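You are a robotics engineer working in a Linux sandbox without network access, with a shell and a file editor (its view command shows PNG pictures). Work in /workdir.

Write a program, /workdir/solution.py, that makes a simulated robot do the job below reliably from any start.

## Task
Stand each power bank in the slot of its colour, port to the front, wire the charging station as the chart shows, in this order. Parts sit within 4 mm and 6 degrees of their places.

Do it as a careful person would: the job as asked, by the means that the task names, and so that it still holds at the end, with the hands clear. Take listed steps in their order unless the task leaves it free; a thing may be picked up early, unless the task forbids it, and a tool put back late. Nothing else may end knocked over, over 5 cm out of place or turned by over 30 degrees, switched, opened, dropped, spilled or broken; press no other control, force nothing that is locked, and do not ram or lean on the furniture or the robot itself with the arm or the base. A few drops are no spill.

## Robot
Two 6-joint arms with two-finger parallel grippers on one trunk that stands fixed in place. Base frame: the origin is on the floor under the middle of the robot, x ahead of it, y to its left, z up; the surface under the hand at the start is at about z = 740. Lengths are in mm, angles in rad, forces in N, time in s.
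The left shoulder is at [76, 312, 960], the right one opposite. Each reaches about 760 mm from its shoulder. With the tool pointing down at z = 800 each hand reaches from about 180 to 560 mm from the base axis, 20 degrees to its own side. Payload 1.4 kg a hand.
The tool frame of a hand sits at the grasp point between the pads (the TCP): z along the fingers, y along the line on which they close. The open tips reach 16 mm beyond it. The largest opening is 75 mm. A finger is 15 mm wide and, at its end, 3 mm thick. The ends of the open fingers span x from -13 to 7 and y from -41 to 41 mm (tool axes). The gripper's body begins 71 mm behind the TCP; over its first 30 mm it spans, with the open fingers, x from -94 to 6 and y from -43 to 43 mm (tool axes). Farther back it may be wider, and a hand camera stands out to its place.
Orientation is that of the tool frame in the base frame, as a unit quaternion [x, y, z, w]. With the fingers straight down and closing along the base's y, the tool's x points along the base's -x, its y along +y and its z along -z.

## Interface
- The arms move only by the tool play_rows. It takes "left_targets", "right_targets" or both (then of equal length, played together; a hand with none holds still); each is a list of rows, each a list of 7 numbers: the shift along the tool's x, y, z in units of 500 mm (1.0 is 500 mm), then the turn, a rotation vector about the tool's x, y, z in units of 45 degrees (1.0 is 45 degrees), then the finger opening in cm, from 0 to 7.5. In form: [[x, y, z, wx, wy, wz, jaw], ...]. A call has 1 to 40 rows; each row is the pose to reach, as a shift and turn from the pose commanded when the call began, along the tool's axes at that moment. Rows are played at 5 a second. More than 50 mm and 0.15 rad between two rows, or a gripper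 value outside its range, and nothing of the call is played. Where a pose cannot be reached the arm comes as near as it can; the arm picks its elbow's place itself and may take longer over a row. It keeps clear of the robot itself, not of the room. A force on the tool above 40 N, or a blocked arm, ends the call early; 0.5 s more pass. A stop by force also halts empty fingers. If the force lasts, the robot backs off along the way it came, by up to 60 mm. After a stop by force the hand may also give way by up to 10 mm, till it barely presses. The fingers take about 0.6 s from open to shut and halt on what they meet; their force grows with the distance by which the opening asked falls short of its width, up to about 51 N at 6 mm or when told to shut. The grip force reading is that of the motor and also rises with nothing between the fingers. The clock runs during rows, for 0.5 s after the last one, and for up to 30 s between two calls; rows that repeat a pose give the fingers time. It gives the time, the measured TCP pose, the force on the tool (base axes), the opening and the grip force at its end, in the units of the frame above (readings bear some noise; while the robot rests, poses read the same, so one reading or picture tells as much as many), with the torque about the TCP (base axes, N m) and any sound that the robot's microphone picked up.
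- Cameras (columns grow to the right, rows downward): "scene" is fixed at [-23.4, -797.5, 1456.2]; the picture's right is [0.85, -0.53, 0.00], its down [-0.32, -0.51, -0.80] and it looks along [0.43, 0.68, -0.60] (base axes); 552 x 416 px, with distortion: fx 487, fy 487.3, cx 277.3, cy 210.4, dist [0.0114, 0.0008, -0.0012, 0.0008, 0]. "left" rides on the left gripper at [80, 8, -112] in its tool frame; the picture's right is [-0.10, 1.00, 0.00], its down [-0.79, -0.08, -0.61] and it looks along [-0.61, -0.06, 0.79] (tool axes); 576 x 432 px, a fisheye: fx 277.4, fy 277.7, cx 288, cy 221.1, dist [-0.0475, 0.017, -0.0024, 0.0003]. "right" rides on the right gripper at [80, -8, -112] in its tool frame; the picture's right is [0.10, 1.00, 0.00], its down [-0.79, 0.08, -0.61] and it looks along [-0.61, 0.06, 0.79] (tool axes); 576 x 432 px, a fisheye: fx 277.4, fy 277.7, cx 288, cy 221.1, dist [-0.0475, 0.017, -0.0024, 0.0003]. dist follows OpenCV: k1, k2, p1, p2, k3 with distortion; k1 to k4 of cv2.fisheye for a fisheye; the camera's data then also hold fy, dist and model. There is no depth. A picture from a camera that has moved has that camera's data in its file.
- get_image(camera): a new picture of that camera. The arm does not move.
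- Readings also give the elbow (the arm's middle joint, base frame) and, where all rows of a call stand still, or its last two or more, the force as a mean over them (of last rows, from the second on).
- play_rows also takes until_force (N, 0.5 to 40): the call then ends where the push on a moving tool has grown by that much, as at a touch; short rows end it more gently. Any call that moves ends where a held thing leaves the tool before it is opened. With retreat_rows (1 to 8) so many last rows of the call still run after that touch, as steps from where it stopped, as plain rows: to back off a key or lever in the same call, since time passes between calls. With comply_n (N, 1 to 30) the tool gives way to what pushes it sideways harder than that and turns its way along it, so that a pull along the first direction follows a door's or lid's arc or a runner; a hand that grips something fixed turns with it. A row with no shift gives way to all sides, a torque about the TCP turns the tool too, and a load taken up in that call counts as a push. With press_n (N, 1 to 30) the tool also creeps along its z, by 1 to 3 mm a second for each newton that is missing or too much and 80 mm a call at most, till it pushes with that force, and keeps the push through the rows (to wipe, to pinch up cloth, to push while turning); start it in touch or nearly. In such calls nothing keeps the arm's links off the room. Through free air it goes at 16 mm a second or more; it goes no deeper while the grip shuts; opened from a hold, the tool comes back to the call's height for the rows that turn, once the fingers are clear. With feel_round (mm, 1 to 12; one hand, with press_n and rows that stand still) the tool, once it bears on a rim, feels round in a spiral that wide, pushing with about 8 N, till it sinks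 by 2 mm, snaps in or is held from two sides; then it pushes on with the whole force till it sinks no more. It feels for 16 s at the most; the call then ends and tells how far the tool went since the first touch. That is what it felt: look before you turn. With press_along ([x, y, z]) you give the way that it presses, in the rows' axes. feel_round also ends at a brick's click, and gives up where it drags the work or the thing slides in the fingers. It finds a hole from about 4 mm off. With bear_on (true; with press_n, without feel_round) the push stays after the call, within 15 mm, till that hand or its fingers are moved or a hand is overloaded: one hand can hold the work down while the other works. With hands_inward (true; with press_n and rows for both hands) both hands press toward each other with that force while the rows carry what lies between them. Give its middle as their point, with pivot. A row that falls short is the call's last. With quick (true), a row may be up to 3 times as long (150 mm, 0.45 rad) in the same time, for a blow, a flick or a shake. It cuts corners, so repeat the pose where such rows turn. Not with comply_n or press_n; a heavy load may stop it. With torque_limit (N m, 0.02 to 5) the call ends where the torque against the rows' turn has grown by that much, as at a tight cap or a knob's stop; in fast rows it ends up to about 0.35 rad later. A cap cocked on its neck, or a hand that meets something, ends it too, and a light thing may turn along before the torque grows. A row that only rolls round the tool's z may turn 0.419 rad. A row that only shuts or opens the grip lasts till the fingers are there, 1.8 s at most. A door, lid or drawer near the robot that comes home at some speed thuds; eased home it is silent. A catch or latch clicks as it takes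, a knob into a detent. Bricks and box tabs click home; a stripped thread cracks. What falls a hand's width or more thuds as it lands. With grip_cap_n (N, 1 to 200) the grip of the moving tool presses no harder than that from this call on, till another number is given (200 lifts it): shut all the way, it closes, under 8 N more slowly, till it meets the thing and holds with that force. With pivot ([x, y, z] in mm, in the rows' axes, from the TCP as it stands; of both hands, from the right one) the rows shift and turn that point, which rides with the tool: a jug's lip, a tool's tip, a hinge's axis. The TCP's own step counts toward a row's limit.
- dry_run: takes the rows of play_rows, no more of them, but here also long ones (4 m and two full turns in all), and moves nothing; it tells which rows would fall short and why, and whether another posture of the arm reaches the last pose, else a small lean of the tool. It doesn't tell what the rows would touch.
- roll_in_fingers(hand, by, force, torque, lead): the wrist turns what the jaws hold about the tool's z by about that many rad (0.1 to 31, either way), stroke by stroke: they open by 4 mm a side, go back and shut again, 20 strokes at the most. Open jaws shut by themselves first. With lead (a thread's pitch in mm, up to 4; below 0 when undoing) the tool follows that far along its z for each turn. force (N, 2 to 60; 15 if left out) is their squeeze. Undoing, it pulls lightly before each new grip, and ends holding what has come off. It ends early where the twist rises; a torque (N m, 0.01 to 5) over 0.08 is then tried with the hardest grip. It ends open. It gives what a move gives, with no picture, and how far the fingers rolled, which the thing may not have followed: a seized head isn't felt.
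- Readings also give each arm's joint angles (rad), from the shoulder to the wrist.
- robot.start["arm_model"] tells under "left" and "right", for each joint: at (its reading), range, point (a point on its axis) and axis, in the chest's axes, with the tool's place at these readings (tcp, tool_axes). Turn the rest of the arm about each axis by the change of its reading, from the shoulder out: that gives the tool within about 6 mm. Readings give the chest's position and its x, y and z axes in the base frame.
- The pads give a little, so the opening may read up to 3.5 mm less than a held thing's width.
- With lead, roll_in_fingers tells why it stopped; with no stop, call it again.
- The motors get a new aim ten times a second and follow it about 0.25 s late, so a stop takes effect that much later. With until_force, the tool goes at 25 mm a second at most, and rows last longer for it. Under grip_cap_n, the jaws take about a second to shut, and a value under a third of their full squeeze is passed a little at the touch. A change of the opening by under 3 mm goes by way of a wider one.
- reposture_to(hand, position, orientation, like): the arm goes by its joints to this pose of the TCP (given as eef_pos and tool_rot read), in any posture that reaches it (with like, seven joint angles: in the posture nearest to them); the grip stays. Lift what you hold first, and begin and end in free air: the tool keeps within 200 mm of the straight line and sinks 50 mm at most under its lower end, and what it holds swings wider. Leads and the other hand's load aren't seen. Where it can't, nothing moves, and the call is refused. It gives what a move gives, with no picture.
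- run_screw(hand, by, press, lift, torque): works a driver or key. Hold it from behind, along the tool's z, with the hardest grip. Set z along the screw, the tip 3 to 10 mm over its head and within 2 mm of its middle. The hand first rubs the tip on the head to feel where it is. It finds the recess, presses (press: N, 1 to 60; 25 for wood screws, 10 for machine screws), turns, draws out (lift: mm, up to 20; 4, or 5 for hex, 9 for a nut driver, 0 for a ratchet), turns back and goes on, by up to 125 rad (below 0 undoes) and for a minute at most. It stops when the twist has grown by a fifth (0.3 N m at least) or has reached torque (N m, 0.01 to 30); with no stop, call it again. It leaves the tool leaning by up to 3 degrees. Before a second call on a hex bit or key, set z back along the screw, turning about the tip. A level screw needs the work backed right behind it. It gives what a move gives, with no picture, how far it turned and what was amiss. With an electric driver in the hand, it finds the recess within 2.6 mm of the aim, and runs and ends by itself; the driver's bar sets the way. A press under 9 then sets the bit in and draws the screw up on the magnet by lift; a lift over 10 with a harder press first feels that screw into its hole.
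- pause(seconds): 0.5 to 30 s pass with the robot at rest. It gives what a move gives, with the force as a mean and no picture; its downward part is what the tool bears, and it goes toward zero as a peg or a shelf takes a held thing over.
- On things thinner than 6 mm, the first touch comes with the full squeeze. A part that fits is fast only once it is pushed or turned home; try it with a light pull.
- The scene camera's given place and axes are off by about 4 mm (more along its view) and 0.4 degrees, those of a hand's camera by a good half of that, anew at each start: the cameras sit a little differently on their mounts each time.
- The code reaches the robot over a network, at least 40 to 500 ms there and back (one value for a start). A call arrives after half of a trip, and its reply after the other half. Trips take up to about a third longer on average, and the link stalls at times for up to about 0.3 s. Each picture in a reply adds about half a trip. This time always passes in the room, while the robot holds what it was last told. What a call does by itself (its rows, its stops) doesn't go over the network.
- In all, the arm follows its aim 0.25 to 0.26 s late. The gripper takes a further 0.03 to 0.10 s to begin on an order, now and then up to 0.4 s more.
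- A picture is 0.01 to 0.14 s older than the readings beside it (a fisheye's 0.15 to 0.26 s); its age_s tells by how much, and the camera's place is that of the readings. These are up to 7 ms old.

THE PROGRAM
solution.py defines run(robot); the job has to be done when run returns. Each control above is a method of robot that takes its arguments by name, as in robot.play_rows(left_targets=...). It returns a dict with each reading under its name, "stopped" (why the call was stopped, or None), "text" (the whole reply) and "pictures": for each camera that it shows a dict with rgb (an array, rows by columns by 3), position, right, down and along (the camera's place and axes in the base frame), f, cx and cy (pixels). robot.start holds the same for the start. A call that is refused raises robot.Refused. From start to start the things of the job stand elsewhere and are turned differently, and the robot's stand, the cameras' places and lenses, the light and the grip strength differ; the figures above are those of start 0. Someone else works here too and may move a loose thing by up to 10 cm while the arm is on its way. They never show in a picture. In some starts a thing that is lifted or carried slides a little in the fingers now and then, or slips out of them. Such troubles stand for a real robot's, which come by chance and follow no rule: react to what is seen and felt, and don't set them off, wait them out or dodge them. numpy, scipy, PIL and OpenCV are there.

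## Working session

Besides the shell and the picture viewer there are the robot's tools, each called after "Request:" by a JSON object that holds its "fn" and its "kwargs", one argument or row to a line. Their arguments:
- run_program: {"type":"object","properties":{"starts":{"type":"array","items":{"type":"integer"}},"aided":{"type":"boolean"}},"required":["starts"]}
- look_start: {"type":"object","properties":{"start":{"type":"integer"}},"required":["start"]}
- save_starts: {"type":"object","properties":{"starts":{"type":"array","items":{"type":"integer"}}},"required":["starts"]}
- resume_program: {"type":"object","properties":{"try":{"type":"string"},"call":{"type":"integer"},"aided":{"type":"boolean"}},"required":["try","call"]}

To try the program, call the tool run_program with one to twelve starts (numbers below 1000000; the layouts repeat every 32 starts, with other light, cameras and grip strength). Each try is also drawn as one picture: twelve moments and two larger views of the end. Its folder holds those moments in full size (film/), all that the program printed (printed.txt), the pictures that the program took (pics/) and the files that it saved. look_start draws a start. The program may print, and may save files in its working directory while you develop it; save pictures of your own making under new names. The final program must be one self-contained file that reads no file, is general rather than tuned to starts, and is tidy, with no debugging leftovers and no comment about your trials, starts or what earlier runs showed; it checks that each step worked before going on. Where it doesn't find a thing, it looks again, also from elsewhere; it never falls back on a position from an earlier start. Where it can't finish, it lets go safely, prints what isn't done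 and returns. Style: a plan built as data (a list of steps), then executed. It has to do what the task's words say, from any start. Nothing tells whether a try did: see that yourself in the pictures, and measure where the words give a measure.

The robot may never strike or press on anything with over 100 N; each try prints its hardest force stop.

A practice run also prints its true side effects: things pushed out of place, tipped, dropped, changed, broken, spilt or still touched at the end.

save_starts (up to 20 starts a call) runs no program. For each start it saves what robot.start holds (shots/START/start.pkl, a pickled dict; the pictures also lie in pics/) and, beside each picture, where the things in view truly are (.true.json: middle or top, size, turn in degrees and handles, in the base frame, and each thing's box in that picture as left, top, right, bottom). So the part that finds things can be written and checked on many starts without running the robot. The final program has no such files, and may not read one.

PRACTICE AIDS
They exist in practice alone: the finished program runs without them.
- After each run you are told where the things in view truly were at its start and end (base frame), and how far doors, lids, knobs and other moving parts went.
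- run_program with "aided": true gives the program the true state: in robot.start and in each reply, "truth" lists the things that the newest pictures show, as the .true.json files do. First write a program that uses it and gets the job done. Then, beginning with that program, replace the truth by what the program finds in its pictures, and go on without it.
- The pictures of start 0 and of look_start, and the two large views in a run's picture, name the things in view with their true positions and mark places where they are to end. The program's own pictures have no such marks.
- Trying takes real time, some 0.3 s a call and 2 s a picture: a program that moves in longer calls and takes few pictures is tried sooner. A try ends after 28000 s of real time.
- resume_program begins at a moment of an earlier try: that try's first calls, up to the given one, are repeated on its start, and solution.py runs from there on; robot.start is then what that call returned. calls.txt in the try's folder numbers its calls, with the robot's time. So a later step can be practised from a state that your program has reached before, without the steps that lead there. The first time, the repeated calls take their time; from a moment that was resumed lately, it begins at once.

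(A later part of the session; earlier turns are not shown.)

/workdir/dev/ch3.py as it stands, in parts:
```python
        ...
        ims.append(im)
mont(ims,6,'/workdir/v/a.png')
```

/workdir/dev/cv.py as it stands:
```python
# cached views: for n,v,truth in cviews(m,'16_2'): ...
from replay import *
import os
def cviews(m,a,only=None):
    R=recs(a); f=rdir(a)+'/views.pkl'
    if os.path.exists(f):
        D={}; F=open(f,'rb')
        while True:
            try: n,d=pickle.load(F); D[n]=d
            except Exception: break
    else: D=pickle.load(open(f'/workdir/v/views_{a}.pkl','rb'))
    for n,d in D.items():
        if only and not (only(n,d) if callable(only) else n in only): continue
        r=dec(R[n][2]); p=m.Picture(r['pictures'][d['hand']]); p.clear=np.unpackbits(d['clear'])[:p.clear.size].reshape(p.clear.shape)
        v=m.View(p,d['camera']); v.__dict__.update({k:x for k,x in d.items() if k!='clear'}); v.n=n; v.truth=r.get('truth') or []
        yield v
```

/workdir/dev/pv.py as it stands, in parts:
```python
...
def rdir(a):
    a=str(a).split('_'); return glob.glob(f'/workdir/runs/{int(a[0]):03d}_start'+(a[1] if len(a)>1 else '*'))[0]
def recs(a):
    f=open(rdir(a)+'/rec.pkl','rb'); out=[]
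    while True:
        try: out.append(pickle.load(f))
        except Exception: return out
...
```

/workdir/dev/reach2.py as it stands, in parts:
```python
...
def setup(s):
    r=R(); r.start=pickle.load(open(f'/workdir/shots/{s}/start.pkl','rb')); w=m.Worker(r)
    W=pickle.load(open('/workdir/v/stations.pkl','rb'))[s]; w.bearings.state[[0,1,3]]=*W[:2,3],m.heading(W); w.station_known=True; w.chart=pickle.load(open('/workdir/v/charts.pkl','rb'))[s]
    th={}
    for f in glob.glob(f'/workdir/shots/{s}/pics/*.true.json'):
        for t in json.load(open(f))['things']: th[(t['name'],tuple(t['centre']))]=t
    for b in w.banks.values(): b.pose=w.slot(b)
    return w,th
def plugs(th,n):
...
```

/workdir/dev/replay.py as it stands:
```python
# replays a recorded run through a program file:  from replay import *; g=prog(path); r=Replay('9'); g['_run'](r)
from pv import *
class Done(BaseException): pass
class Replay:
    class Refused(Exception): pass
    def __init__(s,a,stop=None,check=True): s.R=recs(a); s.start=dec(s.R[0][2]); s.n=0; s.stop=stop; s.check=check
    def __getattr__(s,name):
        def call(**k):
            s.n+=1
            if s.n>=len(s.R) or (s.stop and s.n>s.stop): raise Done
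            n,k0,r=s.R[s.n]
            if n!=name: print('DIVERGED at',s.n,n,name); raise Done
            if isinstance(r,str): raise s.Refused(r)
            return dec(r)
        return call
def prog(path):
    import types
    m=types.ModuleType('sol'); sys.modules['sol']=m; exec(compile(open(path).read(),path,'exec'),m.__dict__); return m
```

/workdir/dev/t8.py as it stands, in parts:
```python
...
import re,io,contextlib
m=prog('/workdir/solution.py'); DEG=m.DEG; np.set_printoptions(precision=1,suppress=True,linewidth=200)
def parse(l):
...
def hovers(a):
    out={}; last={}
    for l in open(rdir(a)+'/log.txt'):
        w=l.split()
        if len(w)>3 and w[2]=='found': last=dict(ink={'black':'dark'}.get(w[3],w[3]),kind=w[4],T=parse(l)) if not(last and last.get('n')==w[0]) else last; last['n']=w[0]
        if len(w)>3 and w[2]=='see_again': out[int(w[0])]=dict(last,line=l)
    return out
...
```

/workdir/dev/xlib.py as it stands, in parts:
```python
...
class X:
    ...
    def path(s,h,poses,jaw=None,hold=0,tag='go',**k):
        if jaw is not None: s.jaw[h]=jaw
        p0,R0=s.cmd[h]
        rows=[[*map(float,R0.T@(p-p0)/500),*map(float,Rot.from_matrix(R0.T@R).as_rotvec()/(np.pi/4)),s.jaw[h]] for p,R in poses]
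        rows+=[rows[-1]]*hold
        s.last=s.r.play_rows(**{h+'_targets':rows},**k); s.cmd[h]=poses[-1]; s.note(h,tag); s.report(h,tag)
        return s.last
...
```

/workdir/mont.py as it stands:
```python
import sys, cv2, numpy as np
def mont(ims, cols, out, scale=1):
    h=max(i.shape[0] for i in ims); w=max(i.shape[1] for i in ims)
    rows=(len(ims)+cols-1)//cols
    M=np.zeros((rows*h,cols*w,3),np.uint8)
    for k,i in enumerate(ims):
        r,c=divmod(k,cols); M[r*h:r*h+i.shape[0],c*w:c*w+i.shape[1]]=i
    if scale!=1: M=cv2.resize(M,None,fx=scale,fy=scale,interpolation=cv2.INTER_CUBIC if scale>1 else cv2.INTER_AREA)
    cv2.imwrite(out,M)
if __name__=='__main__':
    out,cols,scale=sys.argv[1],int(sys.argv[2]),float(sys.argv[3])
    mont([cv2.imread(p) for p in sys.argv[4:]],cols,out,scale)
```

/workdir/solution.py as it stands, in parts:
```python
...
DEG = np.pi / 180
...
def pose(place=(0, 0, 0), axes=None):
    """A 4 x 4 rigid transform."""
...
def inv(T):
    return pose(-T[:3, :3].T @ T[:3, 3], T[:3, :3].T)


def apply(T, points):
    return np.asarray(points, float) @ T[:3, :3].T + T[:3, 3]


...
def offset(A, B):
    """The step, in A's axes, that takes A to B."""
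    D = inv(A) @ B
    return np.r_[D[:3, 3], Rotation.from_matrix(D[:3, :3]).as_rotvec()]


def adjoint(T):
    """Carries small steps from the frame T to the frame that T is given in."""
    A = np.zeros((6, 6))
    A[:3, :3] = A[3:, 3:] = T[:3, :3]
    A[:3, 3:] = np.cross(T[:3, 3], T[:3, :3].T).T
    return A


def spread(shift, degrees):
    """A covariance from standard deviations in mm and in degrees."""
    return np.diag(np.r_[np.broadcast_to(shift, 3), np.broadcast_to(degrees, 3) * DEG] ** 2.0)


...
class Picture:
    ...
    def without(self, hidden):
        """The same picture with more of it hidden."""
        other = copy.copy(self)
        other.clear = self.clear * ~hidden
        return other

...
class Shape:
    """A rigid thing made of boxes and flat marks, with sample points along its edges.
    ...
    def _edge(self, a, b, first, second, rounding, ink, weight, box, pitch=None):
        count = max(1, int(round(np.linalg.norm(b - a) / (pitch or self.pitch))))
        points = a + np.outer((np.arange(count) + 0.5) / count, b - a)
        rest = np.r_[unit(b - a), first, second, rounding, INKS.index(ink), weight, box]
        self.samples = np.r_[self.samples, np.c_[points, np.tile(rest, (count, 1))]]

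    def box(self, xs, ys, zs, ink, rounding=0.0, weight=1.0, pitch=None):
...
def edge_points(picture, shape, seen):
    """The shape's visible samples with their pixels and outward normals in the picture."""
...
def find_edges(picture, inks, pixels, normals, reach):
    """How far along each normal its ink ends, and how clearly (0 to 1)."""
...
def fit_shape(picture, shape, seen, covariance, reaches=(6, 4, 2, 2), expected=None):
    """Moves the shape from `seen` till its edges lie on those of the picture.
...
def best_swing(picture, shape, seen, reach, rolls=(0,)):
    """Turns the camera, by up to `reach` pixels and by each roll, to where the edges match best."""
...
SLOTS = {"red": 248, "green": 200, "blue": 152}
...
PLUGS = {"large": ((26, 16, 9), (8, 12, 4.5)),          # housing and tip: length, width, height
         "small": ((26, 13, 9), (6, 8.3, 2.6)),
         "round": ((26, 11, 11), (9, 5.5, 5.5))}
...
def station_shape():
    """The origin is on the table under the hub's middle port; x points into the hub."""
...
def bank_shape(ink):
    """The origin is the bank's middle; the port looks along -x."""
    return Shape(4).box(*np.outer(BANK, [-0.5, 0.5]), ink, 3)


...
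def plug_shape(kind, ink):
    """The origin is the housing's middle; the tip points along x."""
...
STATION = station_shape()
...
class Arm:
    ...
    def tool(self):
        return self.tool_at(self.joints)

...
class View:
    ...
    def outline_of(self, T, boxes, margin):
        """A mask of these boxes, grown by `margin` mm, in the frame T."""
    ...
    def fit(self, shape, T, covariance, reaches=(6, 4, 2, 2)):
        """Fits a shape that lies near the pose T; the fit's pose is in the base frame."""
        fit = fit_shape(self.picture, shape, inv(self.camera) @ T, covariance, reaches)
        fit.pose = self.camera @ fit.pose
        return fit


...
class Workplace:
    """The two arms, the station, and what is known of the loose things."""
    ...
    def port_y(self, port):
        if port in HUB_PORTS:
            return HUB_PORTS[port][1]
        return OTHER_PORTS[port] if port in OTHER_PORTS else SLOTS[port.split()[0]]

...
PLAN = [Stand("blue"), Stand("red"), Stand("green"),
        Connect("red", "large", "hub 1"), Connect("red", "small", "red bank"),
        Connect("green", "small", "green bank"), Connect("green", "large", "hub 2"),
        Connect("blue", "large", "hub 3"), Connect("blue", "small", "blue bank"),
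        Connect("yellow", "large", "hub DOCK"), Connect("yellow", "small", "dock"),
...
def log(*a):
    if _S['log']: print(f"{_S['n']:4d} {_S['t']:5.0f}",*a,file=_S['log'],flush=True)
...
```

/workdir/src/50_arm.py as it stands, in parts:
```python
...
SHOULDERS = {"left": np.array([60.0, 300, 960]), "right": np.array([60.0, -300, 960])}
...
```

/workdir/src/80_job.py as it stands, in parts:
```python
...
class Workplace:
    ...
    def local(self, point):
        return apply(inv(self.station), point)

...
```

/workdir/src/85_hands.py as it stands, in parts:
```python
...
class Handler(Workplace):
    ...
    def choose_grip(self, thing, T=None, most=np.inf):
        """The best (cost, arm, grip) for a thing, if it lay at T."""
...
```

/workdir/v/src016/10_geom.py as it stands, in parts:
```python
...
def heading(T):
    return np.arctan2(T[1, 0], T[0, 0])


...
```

```bash
cd /workdir && cat > dev/t9.py <<'E'
from cv import *
import copy
m=prog('/workdir/solution.py'); DEG=m.DEG; np.set_printoptions(precision=1,suppress=True,linewidth=200)
S=m.station_shape()
for ink,y in m.SLOTS.items():
    S.box((0.7,100.7),(y-11,y+11),(m.SLOT_FLOOR,m.SLOT_FLOOR+56),ink,3,0.3)
S.samples=S.samples[(S.samples[:,15]<len(m.STATION.boxes))|(S.samples[:,2]>38)]
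ims=[]
for a in sys.argv[1:]:
    for v in cviews(m,a,lambda n,d:not d['st'] and n>82):
        e=m.inv(v.camera)@v.W; out=[]
        for sh in (m.STATION,S):
            pic=v.picture
            if sh is m.STATION:
                hid=np.zeros(pic.clear.shape,bool)
                for ink,y in m.SLOTS.items(): hid|=v.outline_of(v.W@m.pose((50.7,y,34.2)),m.bank_shape(ink).boxes,2)
                pic=pic.without(hid)
            s=m.best_swing(pic,sh,e,15,(-4,-2,0,2,4))
            C=m.adjoint(m.inv(e)); C=C@m.spread(4,1.5)@C.T
            f=m.fit_shape(pic,sh,s,C,(6,4,2,2),e); o=m.offset(m.inv(e),m.inv(f.pose))
            out.append(f'{f.share:.2f}/{f.found:.0f} {o[:3]} {o[3:]/DEG}')
        print(a,v.n,v.hand[0],*out)
        if v.n in (103,223,221,359,357,173,284,301,320,339):
            im=cv2.resize(v.picture.rgb.astype(np.uint8),None,fx=1,fy=1)
            ids,pts,px,nn=m.edge_points(pic,sh,f.pose)
            for p in px: im[int(round(p[1])),int(round(p[0]))]=(255,0,255)
            ims.append(im[::-1,::-1,::-1].copy()); cv2.putText(ims[-1],str(v.n),(2,15),0,.5,(0,255,255))
mont(ims[:9],3,'/workdir/v/a.png')
E
python3 dev/t9.py 17_8 17_13 | awk 'NR<=14 || NR%3==0'
```

```text
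17_8 103 r 0.63/69 [ 0.  -1.3 -0.1] [ 1.1 -0.4  0.2] 0.70/143 [-0.5 -1.8  0.3] [ 1.2 -0.4 -0. ]
17_8 105 r 0.67/64 [-0.7 -1.8  0.4] [ 1.1 -0.3 -0. ] 0.73/140 [-1.  -2.2  0.5] [ 1.1 -0.3 -0.2]
17_8 115 r 0.64/70 [-0.2 -1.4 -0.1] [ 1.1 -0.4  0.1] 0.70/145 [-0.6 -1.9  0.3] [ 1.2 -0.5 -0.1]
17_8 117 r 0.65/61 [-0.7 -1.8  0.3] [ 1.1 -0.3 -0. ] 0.75/142 [-0.9 -1.9  0.6] [ 1.1 -0.4 -0.1]
17_8 133 r 0.90/37 [-0.8 -1.3 -0.6] [ 1.2 -0.4  0. ] 0.88/109 [-1.5 -2.3 -0.2] [ 1.1 -0.3 -0.1]
17_8 221 l 0.79/14 [0.7 1.1 0.3] [-0.2  0.3 -0.2] 0.73/43 [ 1.3  3.  -0.7] [-0.7 -0.5 -0.2]
17_8 223 l 0.34/41 [-3.2  1.9 -1. ] [-0.2 -1.5 -0.7] 0.39/74 [-2.7  3.4 -1.9] [-0.4 -1.5 -0.1]
17_8 225 l 0.26/33 [-1.7  0.3 -1.4] [-0.2 -1.5 -0.4] 0.32/60 [-1.5  3.6 -0.6] [-2.7 -0.9 -3.1]
17_8 231 l 0.98/20 [ 1.6  2.4 -0.8] [-0.4  0.1 -0.3] 0.75/53 [ 2.3  2.5 -0.6] [-0.9 -0.4 -0.2]
17_8 235 l 0.65/26 [ 0.1  0.6 -0. ] [-0.2  0.1  0.1] 0.78/82 [-0.8  1.7  0.8] [0.2 0.1 0.5]
17_8 237 l 0.27/32 [-1.7  1.5 -1.3] [-0.6 -1.4 -0.9] 0.34/55 [-1.1  1.6 -1.3] [-1.4 -1.  -1.9]
17_8 239 l 0.30/36 [-1.8  0.8 -1.5] [-0.1 -1.5 -0.4] 0.33/59 [-1.4  0.7 -1.1] [-1.6 -0.5 -1.9]
17_8 357 r 0.43/45 [ 0.2  1.4 -0.3] [-0.5  0.3  0.1] 0.43/45 [ 0.2  1.4 -0.3] [-0.5  0.3  0.1]
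17_8 359 r 0.74/59 [-0.   1.3 -0.3] [-0.1 -0.4 -0.2] 0.74/59 [-0.   1.3 -0.3] [-0.1 -0.4 -0.2]
17_13 171 l 0.91/15 [-0.1  0.5  0. ] [-0.1  0.1 -0.1] 0.91/48 [ 0.9  0.6 -0.4] [-0.2  0.  -0.4]
17_13 180 l 0.97/13 [-0.1  0.3  0.2] [-0.1  0.2 -0.1] 0.91/50 [ 1.1  1.2 -0.5] [-0.4  0.2 -0.4]
17_13 198 l 0.53/79 [-1.  -0.2 -0.9] [ 0.2  0.  -0.4] 0.65/145 [-1.1 -1.2  0.2] [-0.  -0.1 -0.3]
17_13 208 l 0.83/11 [-0.2 -0.4  0.1] [ 0.1 -0.  -0.2] 0.91/31 [-0.2 -0.6 -0. ] [ 0.1  0.  -0.3]
17_13 224 l 0.36/81 [-0.3 -1.6  1.1] [ 0.2 -0.1 -0.6] 0.46/153 [-0.1 -1.3  0.5] [ 0.1 -0.1 -0.4]
17_13 235 l 0.73/16 [-0.1 -0.5  0.2] [ 0.2 -0.  -0.1] 0.85/50 [ 0.2 -1.2  0.3] [-0.  -0.1 -0.3]
17_13 253 l 0.00/0 [ 0.  0. -0.] [ 1. -1.  2.] 0.62/36 [ 0.7 -0.1 -1.5] [ 0.5 -0.3  0.3]
17_13 301 r 0.54/29 [-1.   0.7 -1.4] [-0.3 -0.4 -0.5] 0.70/42 [-3.3  2.5  5.1] [ 0.4  0.7 -0.5]
17_13 339 r 0.69/11 [-0.7  0.6  0.7] [-0.2 -0.2  0. ] 0.69/11 [-0.7  0.6  0.7] [-0.2 -0.2  0. ]
17_13 348 r 0.64/20 [-0.8  0.4  0. ] [-0.3  0.  -0.2] 0.64/20 [-0.8  0.4  0. ] [-0.3  0.  -0.2]
17_13 357 r 0.89/26 [-2.1  1.4 -0.5] [-0.1 -0.4 -0.5] 0.89/26 [-2.1  1.4 -0.5] [-0.1 -0.4 -0.5]
17_13 366 r 1.00/20 [-2.3  1.3 -0.6] [-0.1 -0.4 -0.6] 1.00/20 [-2.3  1.3 -0.6] [-0.1 -0.4 -0.6]
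17_13 372 r 0.69/11 [-0.3  0.9  0.5] [-0.2 -0.1 -0. ] 0.69/11 [-0.3  0.9  0.5] [-0.2 -0.1 -0. ]
17_13 381 r 1.00/9 [-0.   0.1  0.1] [-0.  -0.1  0.1] 1.00/9 [-0.   0.1  0.1] [-0.  -0.1  0.1]
17_13 390 r 1.00/17 [-2.1  1.1 -0.4] [-0.1 -0.5 -0.5] 1.00/17 [-2.1  1.1 -0.4] [-0.1 -0.5 -0.5]
17_13 399 r 1.00/15 [-2.1  1.4 -0.6] [-0.1 -0.5 -0.6] 1.00/15 [-2.1  1.4 -0.6] [-0.1 -0.5 -0.6]
17_13 408 r 0.67/72 [-1.1  1.1 -3.3] [0.1 0.3 0.2] 0.63/73 [-1.   1.1 -3.2] [0.1 0.3 0.2]
17_13 417 r 0.44/67 [-1.9  1.2 -1.4] [ 0.  -0.2  0.2] 0.44/67 [-1.9  1.2 -1.4] [ 0.  -0.2  0.2]
17_13 426 r 0.42/78 [-1.8  0.6 -1.2] [-0.  -0.2  0.1] 0.43/91 [-1.6  0.4 -1.4] [-0.  -0.3  0.1]
17_13 435 r 0.14/34 [ 2.5  0.7 -0.5] [-1.6  2.5  2.2] 0.35/90 [ 1.3  1.3 -1.5] [-1.2  2.1  0.6]
17_13 441 r 0.69/21 [-0.2  0.5  0.5] [-0.2  0.1 -0. ] 0.69/21 [-0.2  0.5  0.5] [-0.2  0.1 -0. ]
17_13 450 r 0.66/73 [-0.8  0.9 -3.1] [0.1 0.3 0.2] 0.64/73 [-0.8  0.9 -3.1] [0.1 0.3 0.2]
17_13 459 r 0.42/64 [-1.8  1.1 -1.3] [ 0.  -0.2  0.1] 0.42/64 [-1.8  1.1 -1.3] [ 0.  -0.2  0.1]
17_13 468 r 0.40/73 [-1.2  0.4 -1.1] [-0.  -0.3  0.1] 0.40/82 [-1.2  0.2 -1.3] [-0.  -0.3  0.2]
17_13 474 r 0.69/19 [-0.4  0.6 -0.1] [-0.2  0.1 -0. ] 0.69/19 [-0.4  0.6 -0.1] [-0.2  0.1 -0. ]
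17_13 483 r 0.70/77 [-1.2  1.  -3.1] [0.1 0.3 0.3] 0.68/77 [-1.1  1.  -3.1] [0.1 0.3 0.3]
```

View /workdir/v/a.png

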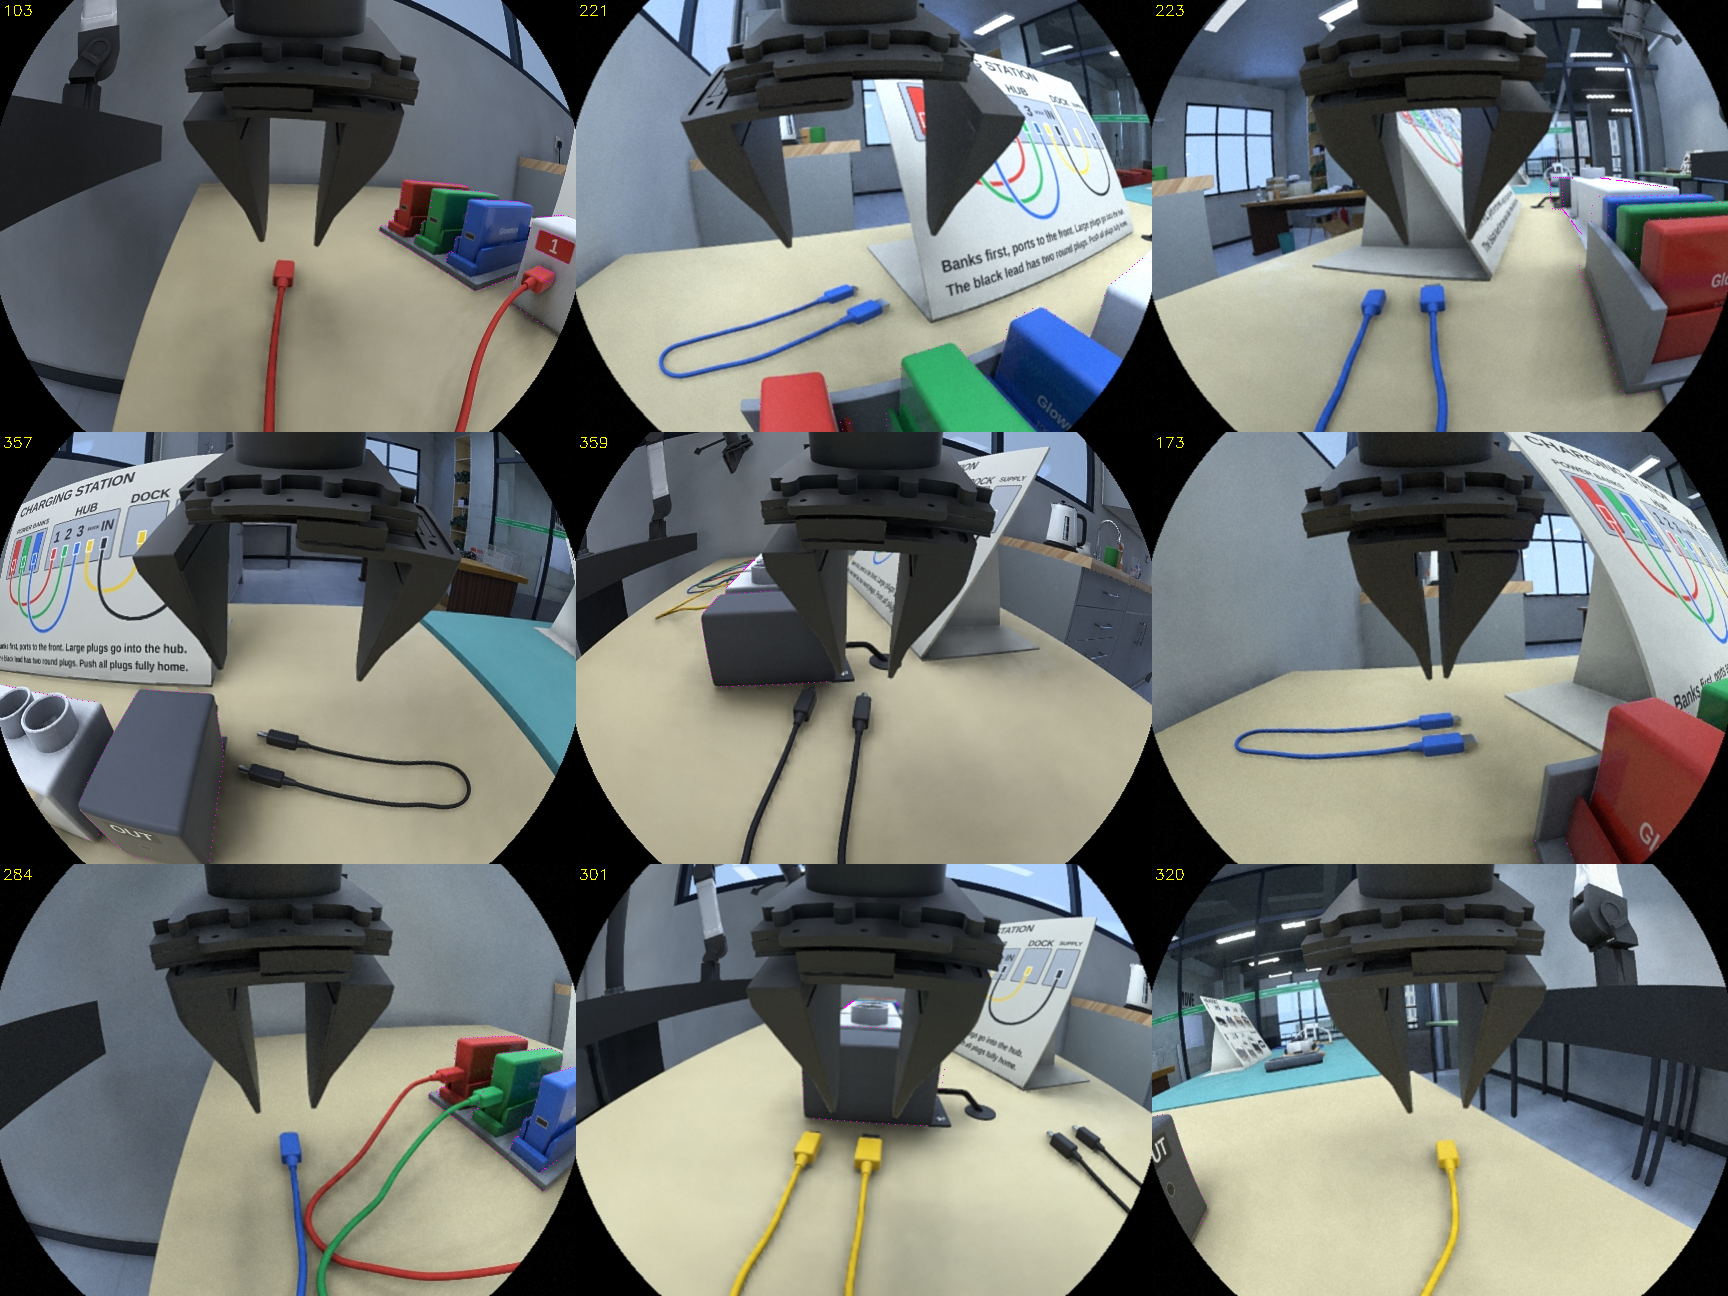

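```bash
cd /workdir && cat > dev/t10.py <<'E'
from cv import *
import re,copy
m=prog('/workdir/solution.py'); DEG=m.DEG; np.set_printoptions(precision=1,suppress=True,linewidth=200)
def held_shape(kind,ink):
    l,w,h=np.array(m.PLUGS[kind][0])/2-2
    s=m.Shape(0.7).box(*np.outer(m.PLUGS[kind][0],[-.5,.5]),ink,weight=0)
    for up in (1,-1):
        s._edge(np.array([l,-2.8,up*h]),np.array([l,2.8,up*h]),(1,0,0),(0,0,up),2,ink,1,0)
        for side in(1,-1): s._edge(np.array([-l,side*3.4,-up*h]),np.array([-l,side*(w+0.7),-up*h]),(-1,0,0),(0,0,-up),2,ink,1,0,0.4)
    return s
ims=[]
for a in sys.argv[1:]:
    L=[l.split() for l in open(rdir(a)+'/log.txt')]; hold0=None; last=None
    for v in cviews(m,a,lambda n,d:d['held'] and d['held'][0]!='bank'):
        kind,ink,port=v.held
        k=max(int(w[0]) for w in L if len(w)>2 and w[2]=='holding' and int(w[0])<=v.n)
        if k!=last: hold0=v.hold; last=k; first=1
        elif first>=2: continue
        else: first+=1
        pic=copy.copy(v.picture); pic.clear=np.ones_like(pic.clear); sh=held_shape(kind,ink)
        e=m.inv(v.camera)@v.tool@hold0
        f=m.fit_shape(pic,sh,e,m.spread((2.5,0.2,0.9),(0.3,3,0.3)),(6,4,2,2)); o=m.offset(e,f.pose)
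        ids,pts,px,nn=m.edge_points(pic,sh,f.pose); s,c=m.find_edges(pic,sh.samples[ids,13].astype(int),px,nn,2); fr=pts[:,0]>0
        tip=[13+m.PLUGS[kind][1][0],0,0]; d=m.apply(m.inv(e)@f.pose,tip)-tip
        dn=m.apply(m.inv(v.tool@hold0)@v.tool@v.hold,tip)-tip
        nxt=[' '.join(w[2:]) for w in L if len(w)>2 and w[0].isdigit() and int(w[0])>v.n and w[2] in('TOUCH','AFTER')][:2]
        print(a,v.n,kind,ink,f'{f.share:.2f} c{c[fr].mean():.1f}/{c[~fr].mean():.1f}',o[[0,2]],round(o[4]/DEG,1),'tip',d[[0,2]],'used',dn[[0,2]],*[re.sub(r'.*\[','[',x) for x in nxt] if first==2 or port.endswith('bank') else '')
        if first==1:
            z=5; im=cv2.resize(v.picture.rgb.astype(np.uint8),None,fx=z,fy=z,interpolation=cv2.INTER_CUBIC)
            for p in px: cv2.circle(im,tuple(((p+.5)*z).astype(int)),1,(255,0,255),-1)
            c0=(px.mean(0)*z).astype(int); ims.append(im[c0[1]-140:c0[1]+140,c0[0]-110:c0[0]+110][::-1,::-1,::-1].copy()); cv2.putText(ims[-1],str(v.n),(2,15),0,.5,(0,255,255))
mont(ims[:21],7,'/workdir/v/a.png')
E
python3 dev/t10.py 17_8 17_13
```

```text
17_8 91 large red 1.00 c1.0/1.0 [1.5 0.3] 0.4 tip [1.5 0.2] used [ 0. -0.]
17_8 93 large red 1.00 c1.0/1.0 [1.5 0.3] 0.2 tip [1.5 0.3] used [1.5 0.3] [ 0.08 0.07 -0.94] [ 8.8 -0.58 -0.85]
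17_8 153 small red 0.48 c0.0/1.0 [1.6 0.4] 0.8 tip [1.6 0.1] used [ 0. -0.] [ 0.03 0.29 -3.12] [ 6.37 -1.09 0.16]
17_8 155 small red 0.50 c0.1/1.0 [0.3 0.1] 0.1 tip [0.3 0. ] used [0. 0.] [ 0.03 0.29 -3.12] [ 6.37 -1.09 0.16]
17_8 171 small green 0.00 c0.0/0.0 [-0.  0.] 0.0 tip [-0. -0.] used [-0. -0.] [-4.33 1.73 -2.14] [ 1.43 0.73 -1.22]
17_8 173 small green 0.50 c0.0/1.0 [1.8 0.5] 0.9 tip [1.8 0.2] used [-0. -0.] [-4.33 1.73 -2.14] [ 1.43 0.73 -1.22]
17_8 212 large green 1.00 c1.0/1.0 [2.5 0.7] 0.5 tip [2.5 0.5] used [-0. -0.]
17_8 214 large green 0.99 c1.0/1.0 [1.9 0.7] -1.1 tip [1.9 1.1] used [2.6 0.4] [-1.39 -1.77 -0.53] [ 7.16 -0.89 -0.32]
17_8 247 large blue 0.85 c1.0/1.0 [-0.6 -0.4] 0.5 tip [-0.6 -0.6] used [ 0. -0.]
17_8 249 large blue 0.82 c1.0/1.0 [-0.8 -0.6] 0.9 tip [-0.8 -0.9] used [-0.6 -0.6] [-8.87 -2.37 1.67] [-8.87 -2.37 1.67]
17_8 284 large blue 0.99 c1.0/1.0 [3.5 0.5] 5.9 tip [ 3.4 -1.7] used [-0. -0.]
17_8 286 large blue 1.00 c1.0/1.0 [3.9 0.9] 2.9 tip [ 3.8 -0.2] used [ 2.8 -1.6] [ 3.09 -1.25 -0.99] [11.96 -1.09 -1. ]
17_8 300 small blue 0.50 c0.0/1.0 [-0.1 -0. ] -0.0 tip [-0.1 -0. ] used [ 0. -0.] [ 0.91 -0.19 -1.01] [ 6.9 -0.55 1.27]
17_8 302 small blue 0.56 c0.9/0.1 [0.5 0.2] -0.3 tip [0.5 0.3] used [-0. -0.] [ 0.91 -0.19 -1.01] [ 6.9 -0.55 1.27]
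17_8 317 large yellow 1.00 c1.0/1.0 [0.8 0.2] 0.2 tip [0.8 0.1] used [0. 0.]
17_8 319 large yellow 1.00 c1.0/1.0 [0.9 0.3] -0.4 tip [0.9 0.4] used [0.8 0.2] [-0.24 -0.36 -4.83] [11.49 0.92 -0.88]
17_8 346 small yellow 1.00 c1.0/1.0 [1.5 0.5] -0.2 tip [1.5 0.5] used [0. 0.]
17_8 348 small yellow 1.00 c1.0/1.0 [1.6 0.5] -0.4 tip [1.6 0.6] used [0. 0.] [-1.32 0.23 -1.31] [ 1.89 -0.56 -1.2 ]
17_8 378 round dark 0.34 c1.0/1.0 [-0.2 -0. ] -0.3 tip [-0.2  0.1] used [-0. -0.]
17_8 380 round dark 0.34 c0.7/1.0 [-0.2 -0. ] -0.2 tip [-0.2  0. ] used [ 0. -0.] [ 3.34 -0.43 -1.61] [ 3.88 -1.19 3.54]
17_8 589 round dark 0.95 c1.0/1.0 [1.7 0.7] -2.2 tip [1.7 1.6] used [-0. -0.]
17_8 591 round dark 0.99 c1.0/1.0 [1.7 0.7] -1.9 tip [1.7 1.4] used [-0. -0.] [ 1.88 0.18 -2.83] [ 9.68 0.37 -2.28]
17_8 607 round dark 0.99 c0.9/1.0 [1.5 0.4] 0.2 tip [1.5 0.4] used [-0. -0.]
17_8 609 round dark 1.00 c0.9/1.0 [1.5 0.4] -0.0 tip [1.5 0.5] used [-0. -0.] [ 0.79 -0.01 -1.69] [ 9.69 0.15 -1.43]
17_13 99 large red 1.00 c1.0/1.0 [0.9 0.2] 0.5 tip [0.9 0. ] used [-0.  0.]
17_13 101 large red 1.00 c1.0/1.0 [0.9 0.2] 0.7 tip [ 0.9 -0.1] used [ 0.9 -0. ] [ 0.59 0.24 -0.28] [ 8.55 -0.22 -0.43]
17_13 116 small red 0.50 c0.0/1.0 [1.3 0.3] 0.6 tip [1.3 0.1] used [-0.  0.] [-0.15 -0.37 -1.4 ] [4.65 1.61 0.78]
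17_13 118 small red 0.66 c1.0/1.0 [0.2 0.3] -3.4 tip [0.2 1.5] used [-0.  0.] [-0.15 -0.37 -1.4 ] [4.65 1.61 0.78]
17_13 146 small green 0.50 c0.0/1.0 [2.8 0.7] 1.4 tip [2.8 0.2] used [-0.  0.] [-0.77 -0.37 -0.6 ] [ 4.11 -0.91 1.69]
17_13 148 small green 0.50 c0.0/1.0 [0.2 0.1] 0.1 tip [0.2 0. ] used [-0. -0.] [-0.77 -0.37 -0.6 ] [ 4.11 -0.91 1.69]
17_13 162 large green 1.00 c1.0/1.0 [3.  0.8] 0.7 tip [3.  0.6] used [-0.  0.]
17_13 164 large green 1.00 c1.0/1.0 [3.  0.8] 0.1 tip [3.  0.8] used [3.1 0.6] [-0.85 -0.69 -0.49] [ 6.68 -0.75 -0.42]
17_13 273 large blue 1.00 c1.0/1.0 [0.9 0.2] 0.5 tip [0.9 0. ] used [-0.  0.]
17_13 275 large blue 1.00 c1.0/1.0 [0.9 0.3] -0.4 tip [0.9 0.4] used [1. 0.] [ 0.13 -0.74 -0.54] [ 8.64 -0.33 -0.59]
17_13 289 small blue 0.49 c0.0/1.0 [1.  0.2] 0.5 tip [1.  0.1] used [-0.  0.] [-0.04 -1.4 -2.32] [ 5.96 -1.17 0.5 ]
17_13 291 small blue 0.48 c0.0/1.0 [1.1 0.3] 0.4 tip [1.1 0.1] used [-0.  0.] [-0.04 -1.4 -2.32] [ 5.96 -1.17 0.5 ]
17_13 308 large yellow 0.99 c1.0/1.0 [-0.3 -0.2] 1.6 tip [-0.3 -0.8] used [-0. -0.]
17_13 310 large yellow 1.00 c1.0/1.0 [-0.2 -0.2] 1.5 tip [-0.3 -0.7] used [-0.3 -0.7] [-3.66 -0.39 -1.55] [4.4 1.21 0.15]
17_13 325 small yellow 1.00 c1.0/1.0 [1.6 0.5] 1.2 tip [1.6 0.1] used [-0.  0.]
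17_13 327 small yellow 1.00 c0.9/1.0 [1.8 0.8] -0.2 tip [1.8 0.8] used [-0.  0.] [-2.64 -2.81 -2.3 ] [-2.71 -2.53 -3.01]
```

View /workdir/v/a.png

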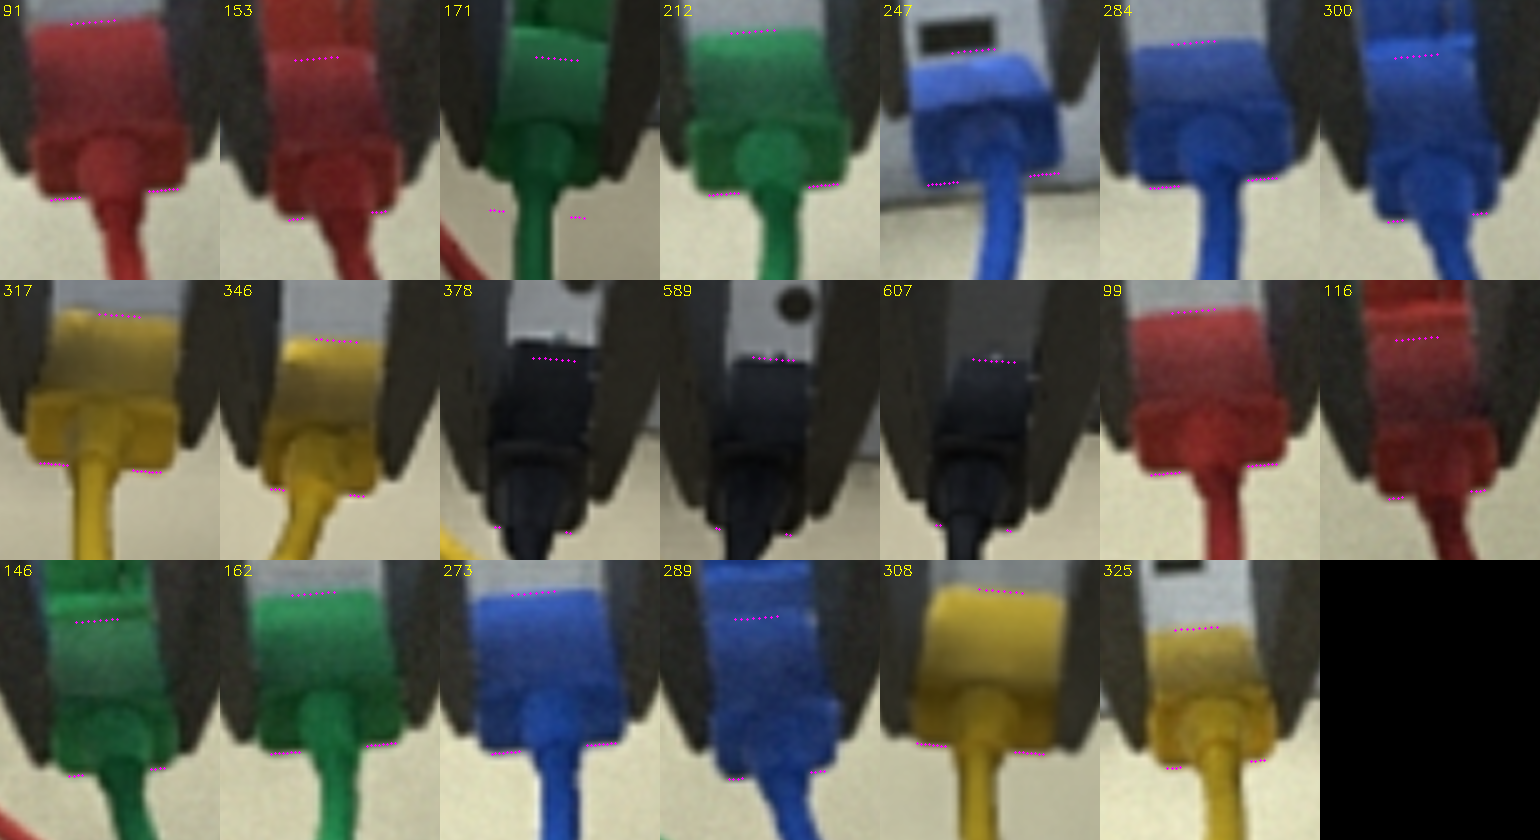

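```bash
cd /workdir && python3 - <<'E'
import sys; sys.path.insert(0,'dev')
from pv import *
R=recs('17_13')
for i in list(range(200,205))+[192,193,340,341]:
    n,k,r=R[i]
    if n=='get_image': continue
    h='left' if i<300 else 'right'
    print(i,n,len(k.get(h+'_targets',[])),np.degrees(r[h+'_joint angles']).round(1),r[h+'_eef_pos'],r[h+'_contact_force'])
print(R[202][2]['text'][:400])
E
cat > dev/reach4.py <<'E'
from reach2 import *
PORT={'red':('large','hub 1'),'green':('small','green bank'),'blue':('large','hub 3'),'yellow':('large','hub DOCK'),'black':('round','hub IN')}
def cases(S):
  for s in S:
    w,th=setup(s)
    for b in w.banks.values(): b.placed=True
    for n,(kind,port) in PORT.items():
        try: Ps,bot=plugs(th,n)
        except IndexError: continue
        Ps.sort(key=lambda T:(m.inv(Ps[0])@T)[1,3])
        p=[p for p in w.leads['dark' if n=='black' else n] if p.kind==kind][0]; p.port=port
        yield s,w,n,p,(Ps if n=='black' else Ps[1:] if kind=='small' else Ps[:1]),Ps
if __name__=='__main__':
  for s,w,n,p,Ps,_ in cases(range(32)):
    res=[]
    for T in Ps: p.pose=T; res.append((w.choose_grip(p),T))
    (c,arm,g),T=min(res,key=lambda r:r[0][0])
    if c>5:
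        sh=m.SHOULDERS['left' if T[1,3]>0 else 'right']; d=T[:2,3]-sh[:2]
        print(s,n,'cost',round(c,1),'r',round(np.linalg.norm(d)),'h-az',round((m.heading(T)-np.arctan2(d[1],d[0]))/DEG),'st',w.local(T[:3,3])[:2],'h',round(m.heading(m.inv(w.station)@T)/DEG),'chart',w.chart[:2,3])
E
python3 dev/reach4.py
```

```text
201 play_rows 13 [-7.3 68.   0.  57.4 11.7 88.4  4. ] [686.2, 372.6, 759.9] [-8.6, -2.4, 2.7]
202 play_rows 22 [-7.3 63.4  0.  68.5  5.9 88.2  3.7] [662.8, 369.4, 751.1] [-2.6, -0.3, 0.8]
203 reposture_to 0 [-7.3 63.4  0.  68.6  5.9 88.2  3.7] [662.9, 368.9, 751.2] [0.4, -0.4, 0.0]
204 reposture_to 0 [-7.3 63.4  0.  68.6  5.9 88.2  3.7] [662.9, 368.9, 751.2] [-0.4, -0.3, 0.2]
192 play_rows 13 [-7.1 68.2  0.  56.8 12.2 88.6  3.9] [687.0, 371.2, 760.0] [-9.1, -0.2, 2.2]
193 play_rows 22 [ -9.1  43.    0.  111.6 -16.6  86.8   3.8] [543.2, 365.3, 750.1] [6.0, -0.2, 0.1]
340 play_rows 12 [ 2.1 71.2  0.  50.3 12.6 88.4 -2.9] [711.9, -273.0, 769.8] [-9.4, -0.8, 2.3]
341 play_rows 22 [  2.6  43.9   0.  109.  -18.1  88.8  -2.5] [566.7, -275.4, 758.6] [5.8, 0.2, -1.3]
time: 439.5
left_eef_pos: [662.8, 369.4, 751.1]
left_tool_rot: [-0.084, 0.929, -0.003, 0.36]
left_contact_force: [-2.6, -0.3, 0.8]
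left_wrist_torque: [0.0, -0.05, -0.01]
left_opening: 6.4
left_grip_force: 0.1
left_joint angles: [-0.127, 1.107, 0.0, 1.196, 0.103, 1.539, 0.065]
left_elbow: [314.0, 332.9, 1078.0]
right_eef_pos: [291.6, -408.7, 1067.5]
right_tool_rot: [0.212, 0.956, -0.044, 0.201]
rigTraceback (most recent call last):
  File "/workdir/dev/reach4.py", line 14, in <module>
    for s,w,n,p,Ps,_ in cases(range(32)):
                        ~~~~~^^^^^^^^^^^
  File "/workdir/dev/reach4.py", line 10, in cases
    Ps.sort(key=lambda T:(m.inv(Ps[0])@T)[1,3])
    ~~~~~~~^^^^^^^^^^^^^^^^^^^^^^^^^^^^^^^^^^^^
  File "/workdir/dev/reach4.py", line 10, in <lambda>
    Ps.sort(key=lambda T:(m.inv(Ps[0])@T)[1,3])
                                ~~^^^
IndexError: list index out of range
```

```bash
cd /workdir && sed -i 's/Ps.sort(key=lambda T:(m.inv(Ps\[0\])@T)\[1,3\])/Ps=sorted(Ps,key=lambda T:(m.inv(Ps[0])@T)[1,3])/' dev/reach4.py && time python3 dev/reach4.py
```

```text
1 green cost 6.0 r 320 h-az 65 st [ -95. -228.] h 86 chart [239. -45.]
2 green cost 6.4 r 254 h-az 33 st [-133. -348.] h 54 chart [326. 143.]
2 yellow cost 11.8 r 413 h-az 79 st [ -22. -217.] h 112 chart [326. 143.]
2 black cost 5.1 r 637 h-az 75 st [ 233. -235.] h 94 chart [326. 143.]
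3 green cost 6.0 r 247 h-az 63 st [-159. -326.] h 54 chart [255. -52.]
3 blue cost 8.2 r 556 h-az -119 st [163. 301.] h -120 chart [255. -52.]
4 green cost 6.0 r 297 h-az 132 st [-148. -291.] h 125 chart [326.  23.]
4 blue cost inf r 597 h-az -99 st [129. 274.] h -106 chart [326.  23.]
4 black cost inf r 664 h-az 70 st [ 220. -300.] h 66 chart [326.  23.]
5 green cost 6.0 r 288 h-az 81 st [-159. -460.] h 66 chart [285. -69.]
5 blue cost inf r 463 h-az -127 st [ 26. 195.] h -129 chart [285. -69.]
5 black cost 6.0 r 586 h-az 130 st [ 144. -457.] h 122 chart [285. -69.]
6 green cost 6.0 r 352 h-az 70 st [ -88. -288.] h 68 chart [306. 107.]
6 blue cost 8.2 r 598 h-az -77 st [148. 216.] h -87 chart [306. 107.]
7 blue cost inf r 663 h-az -75 st [229. 281.] h -84 chart [250.  15.]
7 black cost 6.0 r 464 h-az 181 st [   5. -342.] h 164 chart [250.  15.]
9 green cost 6.0 r 273 h-az 58 st [-131. -304.] h 56 chart [320.  69.]
10 green cost 6.0 r 320 h-az 112 st [ -86. -300.] h 122 chart [255. -92.]
10 blue cost inf r 642 h-az -89 st [250. 276.] h -86 chart [255. -92.]
11 green cost 6.0 r 273 h-az 41 st [-138. -245.] h 62 chart [215.  20.]
12 yellow cost inf r 378 h-az 128 st [ -13. -287.] h 124 chart [232. -24.]
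12 black cost 6.6 r 597 h-az 120 st [ 205. -298.] h 117 chart [232. -24.]
13 green cost 6.5 r 382 h-az 41 st [ -68. -287.] h 51 chart [224.  29.]
13 blue cost inf r 648 h-az -87 st [195. 325.] h -80 chart [224.  29.]
13 black cost inf r 703 h-az 100 st [ 258. -312.] h 103 chart [224.  29.]
14 green cost 6.0 r 253 h-az 107 st [-144. -236.] h 122 chart [205.  -1.]
14 yellow cost inf r 376 h-az 106 st [ -16. -252.] h 114 chart [205.  -1.]
14 black cost 7.8 r 591 h-az 116 st [ 200. -360.] h 110 chart [205.  -1.]
16 blue cost inf r 616 h-az -97 st [156. 294.] h -86 chart [257.  44.]
16 yellow cost inf r 476 h-az 72 st [  -1. -236.] h 95 chart [257.  44.]
16 black cost inf r 716 h-az 77 st [ 267. -303.] h 87 chart [257.  44.]
17 green cost 6.4 r 275 h-az 37 st [-152. -284.] h 53 chart [303.  93.]
18 green cost 6.2 r 472 h-az -60 st [  14. -383.] h -71 chart [298.   9.]
18 blue cost 6.2 r 584 h-az -98 st [149. 267.] h -102 chart [298.   9.]
18 yellow cost 10.8 r 427 h-az 113 st [ -23. -279.] h 115 chart [298.   9.]
18 black cost inf r 678 h-az 96 st [ 228. -309.] h 94 chart [298.   9.]
19 green cost 6.0 r 323 h-az 149 st [-106. -386.] h 130 chart [340. 123.]
19 yellow cost inf r 434 h-az 80 st [  24. -285.] h 79 chart [340. 123.]
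19 black cost inf r 683 h-az 89 st [ 268. -360.] h 82 chart [340. 123.]
20 green cost 6.5 r 285 h-az 71 st [-120. -374.] h 78 chart [262.  68.]
20 black cost inf r 646 h-az 107 st [ 235. -309.] h 116 chart [262.  68.]
21 green cost 6.0 r 305 h-az 102 st [-117. -320.] h 123 chart [234. 150.]
21 blue cost 10.9 r 603 h-az -99 st [192. 276.] h -89 chart [234. 150.]
23 black cost inf r 702 h-az 86 st [ 257. -277.] h 81 chart [174. -12.]
24 green cost 6.0 r 271 h-az 81 st [-162. -292.] h 78 chart [273.  59.]
25 green cost 6.0 r 374 h-az 75 st [ -50. -271.] h 78 chart [296.  -1.]
25 black cost 8.5 r 571 h-az 134 st [ 140. -381.] h 124 chart [296.  -1.]
26 green cost 6.0 r 326 h-az 142 st [ -83. -369.] h 126 chart [266.  29.]
26 yellow cost 6.0 r 352 h-az 137 st [ -51. -345.] h 126 chart [266.  29.]
27 green cost inf r 410 h-az 83 st [  -6. -237.] h 102 chart [227.  -5.]
27 blue cost 6.6 r 549 h-az -126 st [132. 349.] h -113 chart [227.  -5.]
27 black cost 7.5 r 539 h-az 125 st [ 145. -371.] h 125 chart [227.  -5.]
28 green cost 6.0 r 308 h-az 97 st [ -97. -362.] h 88 chart [249. -53.]
28 blue cost inf r 643 h-az -111 st [238. 218.] h -117 chart [249. -53.]
29 green cost 8.6 r 420 h-az 73 st [ -30. -235.] h 78 chart [196.   7.]
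29 blue cost 5.1 r 608 h-az -94 st [165. 319.] h -95 chart [196.   7.]
29 black cost inf r 680 h-az 92 st [ 222. -385.] h 82 chart [196.   7.]
30 green cost 6.0 r 303 h-az 60 st [-136. -312.] h 61 chart [332. 118.]
30 blue cost inf r 662 h-az -92 st [213. 304.] h -90 chart [332. 118.]
31 green cost 6.0 r 219 h-az 94 st [-179. -268.] h 107 chart [199. -21.]
31 yellow cost 7.8 r 371 h-az 105 st [ -33. -226.] h 119 chart [199. -21.]
real	0m10.342s
user	0m10.451s
sys	0m0.068s
```

```bash
cd /workdir && cat > dev/t11.py <<'E'
from cv import *
import re,copy
m=prog('/workdir/solution.py'); DEG=m.DEG; np.set_printoptions(precision=1,suppress=True,linewidth=200)
P={'red bank':('small','red'),'green bank':('small','green'),'blue bank':('small','blue'),'hub 1':('large','red'),'hub 2':('large','green'),'hub 3':('large','blue'),'hub DOCK':('large','yellow'),'hub IN':('round','dark'),'dock':('small','yellow'),'supply':('round','dark')}
ims=[]
for a,N in (('17_8',(620,622,625)),('17_13',(488,490,493))):
    for v,y0 in zip(cviews(m,a,N),(200,20,-200)):
        z=3; im=cv2.resize(v.picture.rgb.astype(np.uint8),None,fx=z,fy=z,interpolation=cv2.INTER_CUBIC); cs=[]
        for port,(kind,ink) in P.items():
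            y=m.Workplace.port_y(None,port)
            if abs(y-y0)>120: continue
            seat=v.W@m.pose((-13+.7*port.endswith('bank'),y,34.2 if port.endswith('bank') else 32))
            sh=copy.copy(m.plug_shape(kind,ink)); sh.samples=sh.samples[(sh.samples[:,0]<(-3 if port.endswith('bank') else 8))&(sh.samples[:,15]==0)]
            res=[]
            for back in (0,-3,-6):
                f=v.fit(sh,seat@m.pose((back,0,0)),m.spread((2,.7,.5),(1,1,1)),(4,3,2,2)); res.append(f'{f.share:.2f}/{f.found:.0f} {m.offset(seat,f.pose)[0]:.1f}')
                if back==0: f0=f
            print(a,port,*res,sep=' | ')
            ids,pts,px,nn=m.edge_points(v.picture,sh,m.inv(v.camera)@seat); cs.append(px.mean(0))
            for p in px: cv2.circle(im,tuple(((p+.5)*z).astype(int)),1,(255,0,255),-1)
        c0=(np.mean(cs,0)*z).astype(int); ims.append(im[c0[1]-130:c0[1]+130,max(0,c0[0]-380):c0[0]+380][::-1,::-1,::-1].copy())
mont(ims,2,'/workdir/v/a.png')
E
python3 dev/t11.py
```

```text
17_8 | red bank | 0.58/9 0.1 | 0.50/8 -1.9 | 0.33/5 -6.6
17_8 | green bank | 0.78/11 -0.1 | 0.80/11 -0.8 | 0.36/5 -6.0
17_8 | blue bank | 1.00/14 0.1 | 0.99/14 -0.8 | 0.38/5 -5.9
17_8 | hub 1 | 0.98/30 0.3 | 0.97/30 -0.1 | 0.62/19 -5.9
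17_8 | hub 2 | 0.96/28 0.7 | 0.80/23 -2.1 | 0.69/20 -5.8
17_8 | hub 3 | 1.00/29 0.6 | 0.98/28 -0.2 | 0.66/19 -5.9
17_8 | hub DOCK | 1.00/30 0.4 | 1.00/30 -0.1 | 0.70/21 -5.7
17_8 | hub IN | 0.59/16 -1.2 | 0.66/18 -3.0 | 0.48/14 -6.1
17_8 | dock | 0.93/26 0.3 | 0.92/26 -0.3 | 0.60/17 -6.0
17_8 | supply | 1.00/28 -0.1 | 1.00/28 -0.4 | 0.67/19 -5.8
17_13 | red bank | 0.53/7 0.9 | 0.52/7 -1.8 | 0.37/5 -5.4
17_13 | green bank | 0.46/7 0.4 | 0.62/9 -1.6 | 0.41/6 -6.1
17_13 | blue bank | 0.72/10 0.2 | 0.76/11 -1.2 | 0.31/4 -5.9
17_13 | hub 1 | 0.98/29 0.5 | 0.75/22 -2.8 | 0.62/19 -6.0
17_13 | hub 2 | 0.99/31 0.4 | 0.97/30 -0.0 | 0.65/20 -6.3
17_13 | hub 3 | 0.99/30 0.5 | 0.99/30 0.1 | 0.63/19 -5.9
17_13 | hub DOCK | 0.99/29 0.5 | 0.99/29 -0.0 | 0.67/19 -6.0
17_13 | hub IN | 0.00/0 0.0 | 0.00/0 -3.0 | 0.00/0 -6.0
17_13 | dock | 0.91/26 -0.1 | 0.88/25 -1.7 | 0.72/20 -4.7
17_13 | supply | 0.00/0 0.0 | 0.00/0 -3.0 | 0.00/0 -6.0
```

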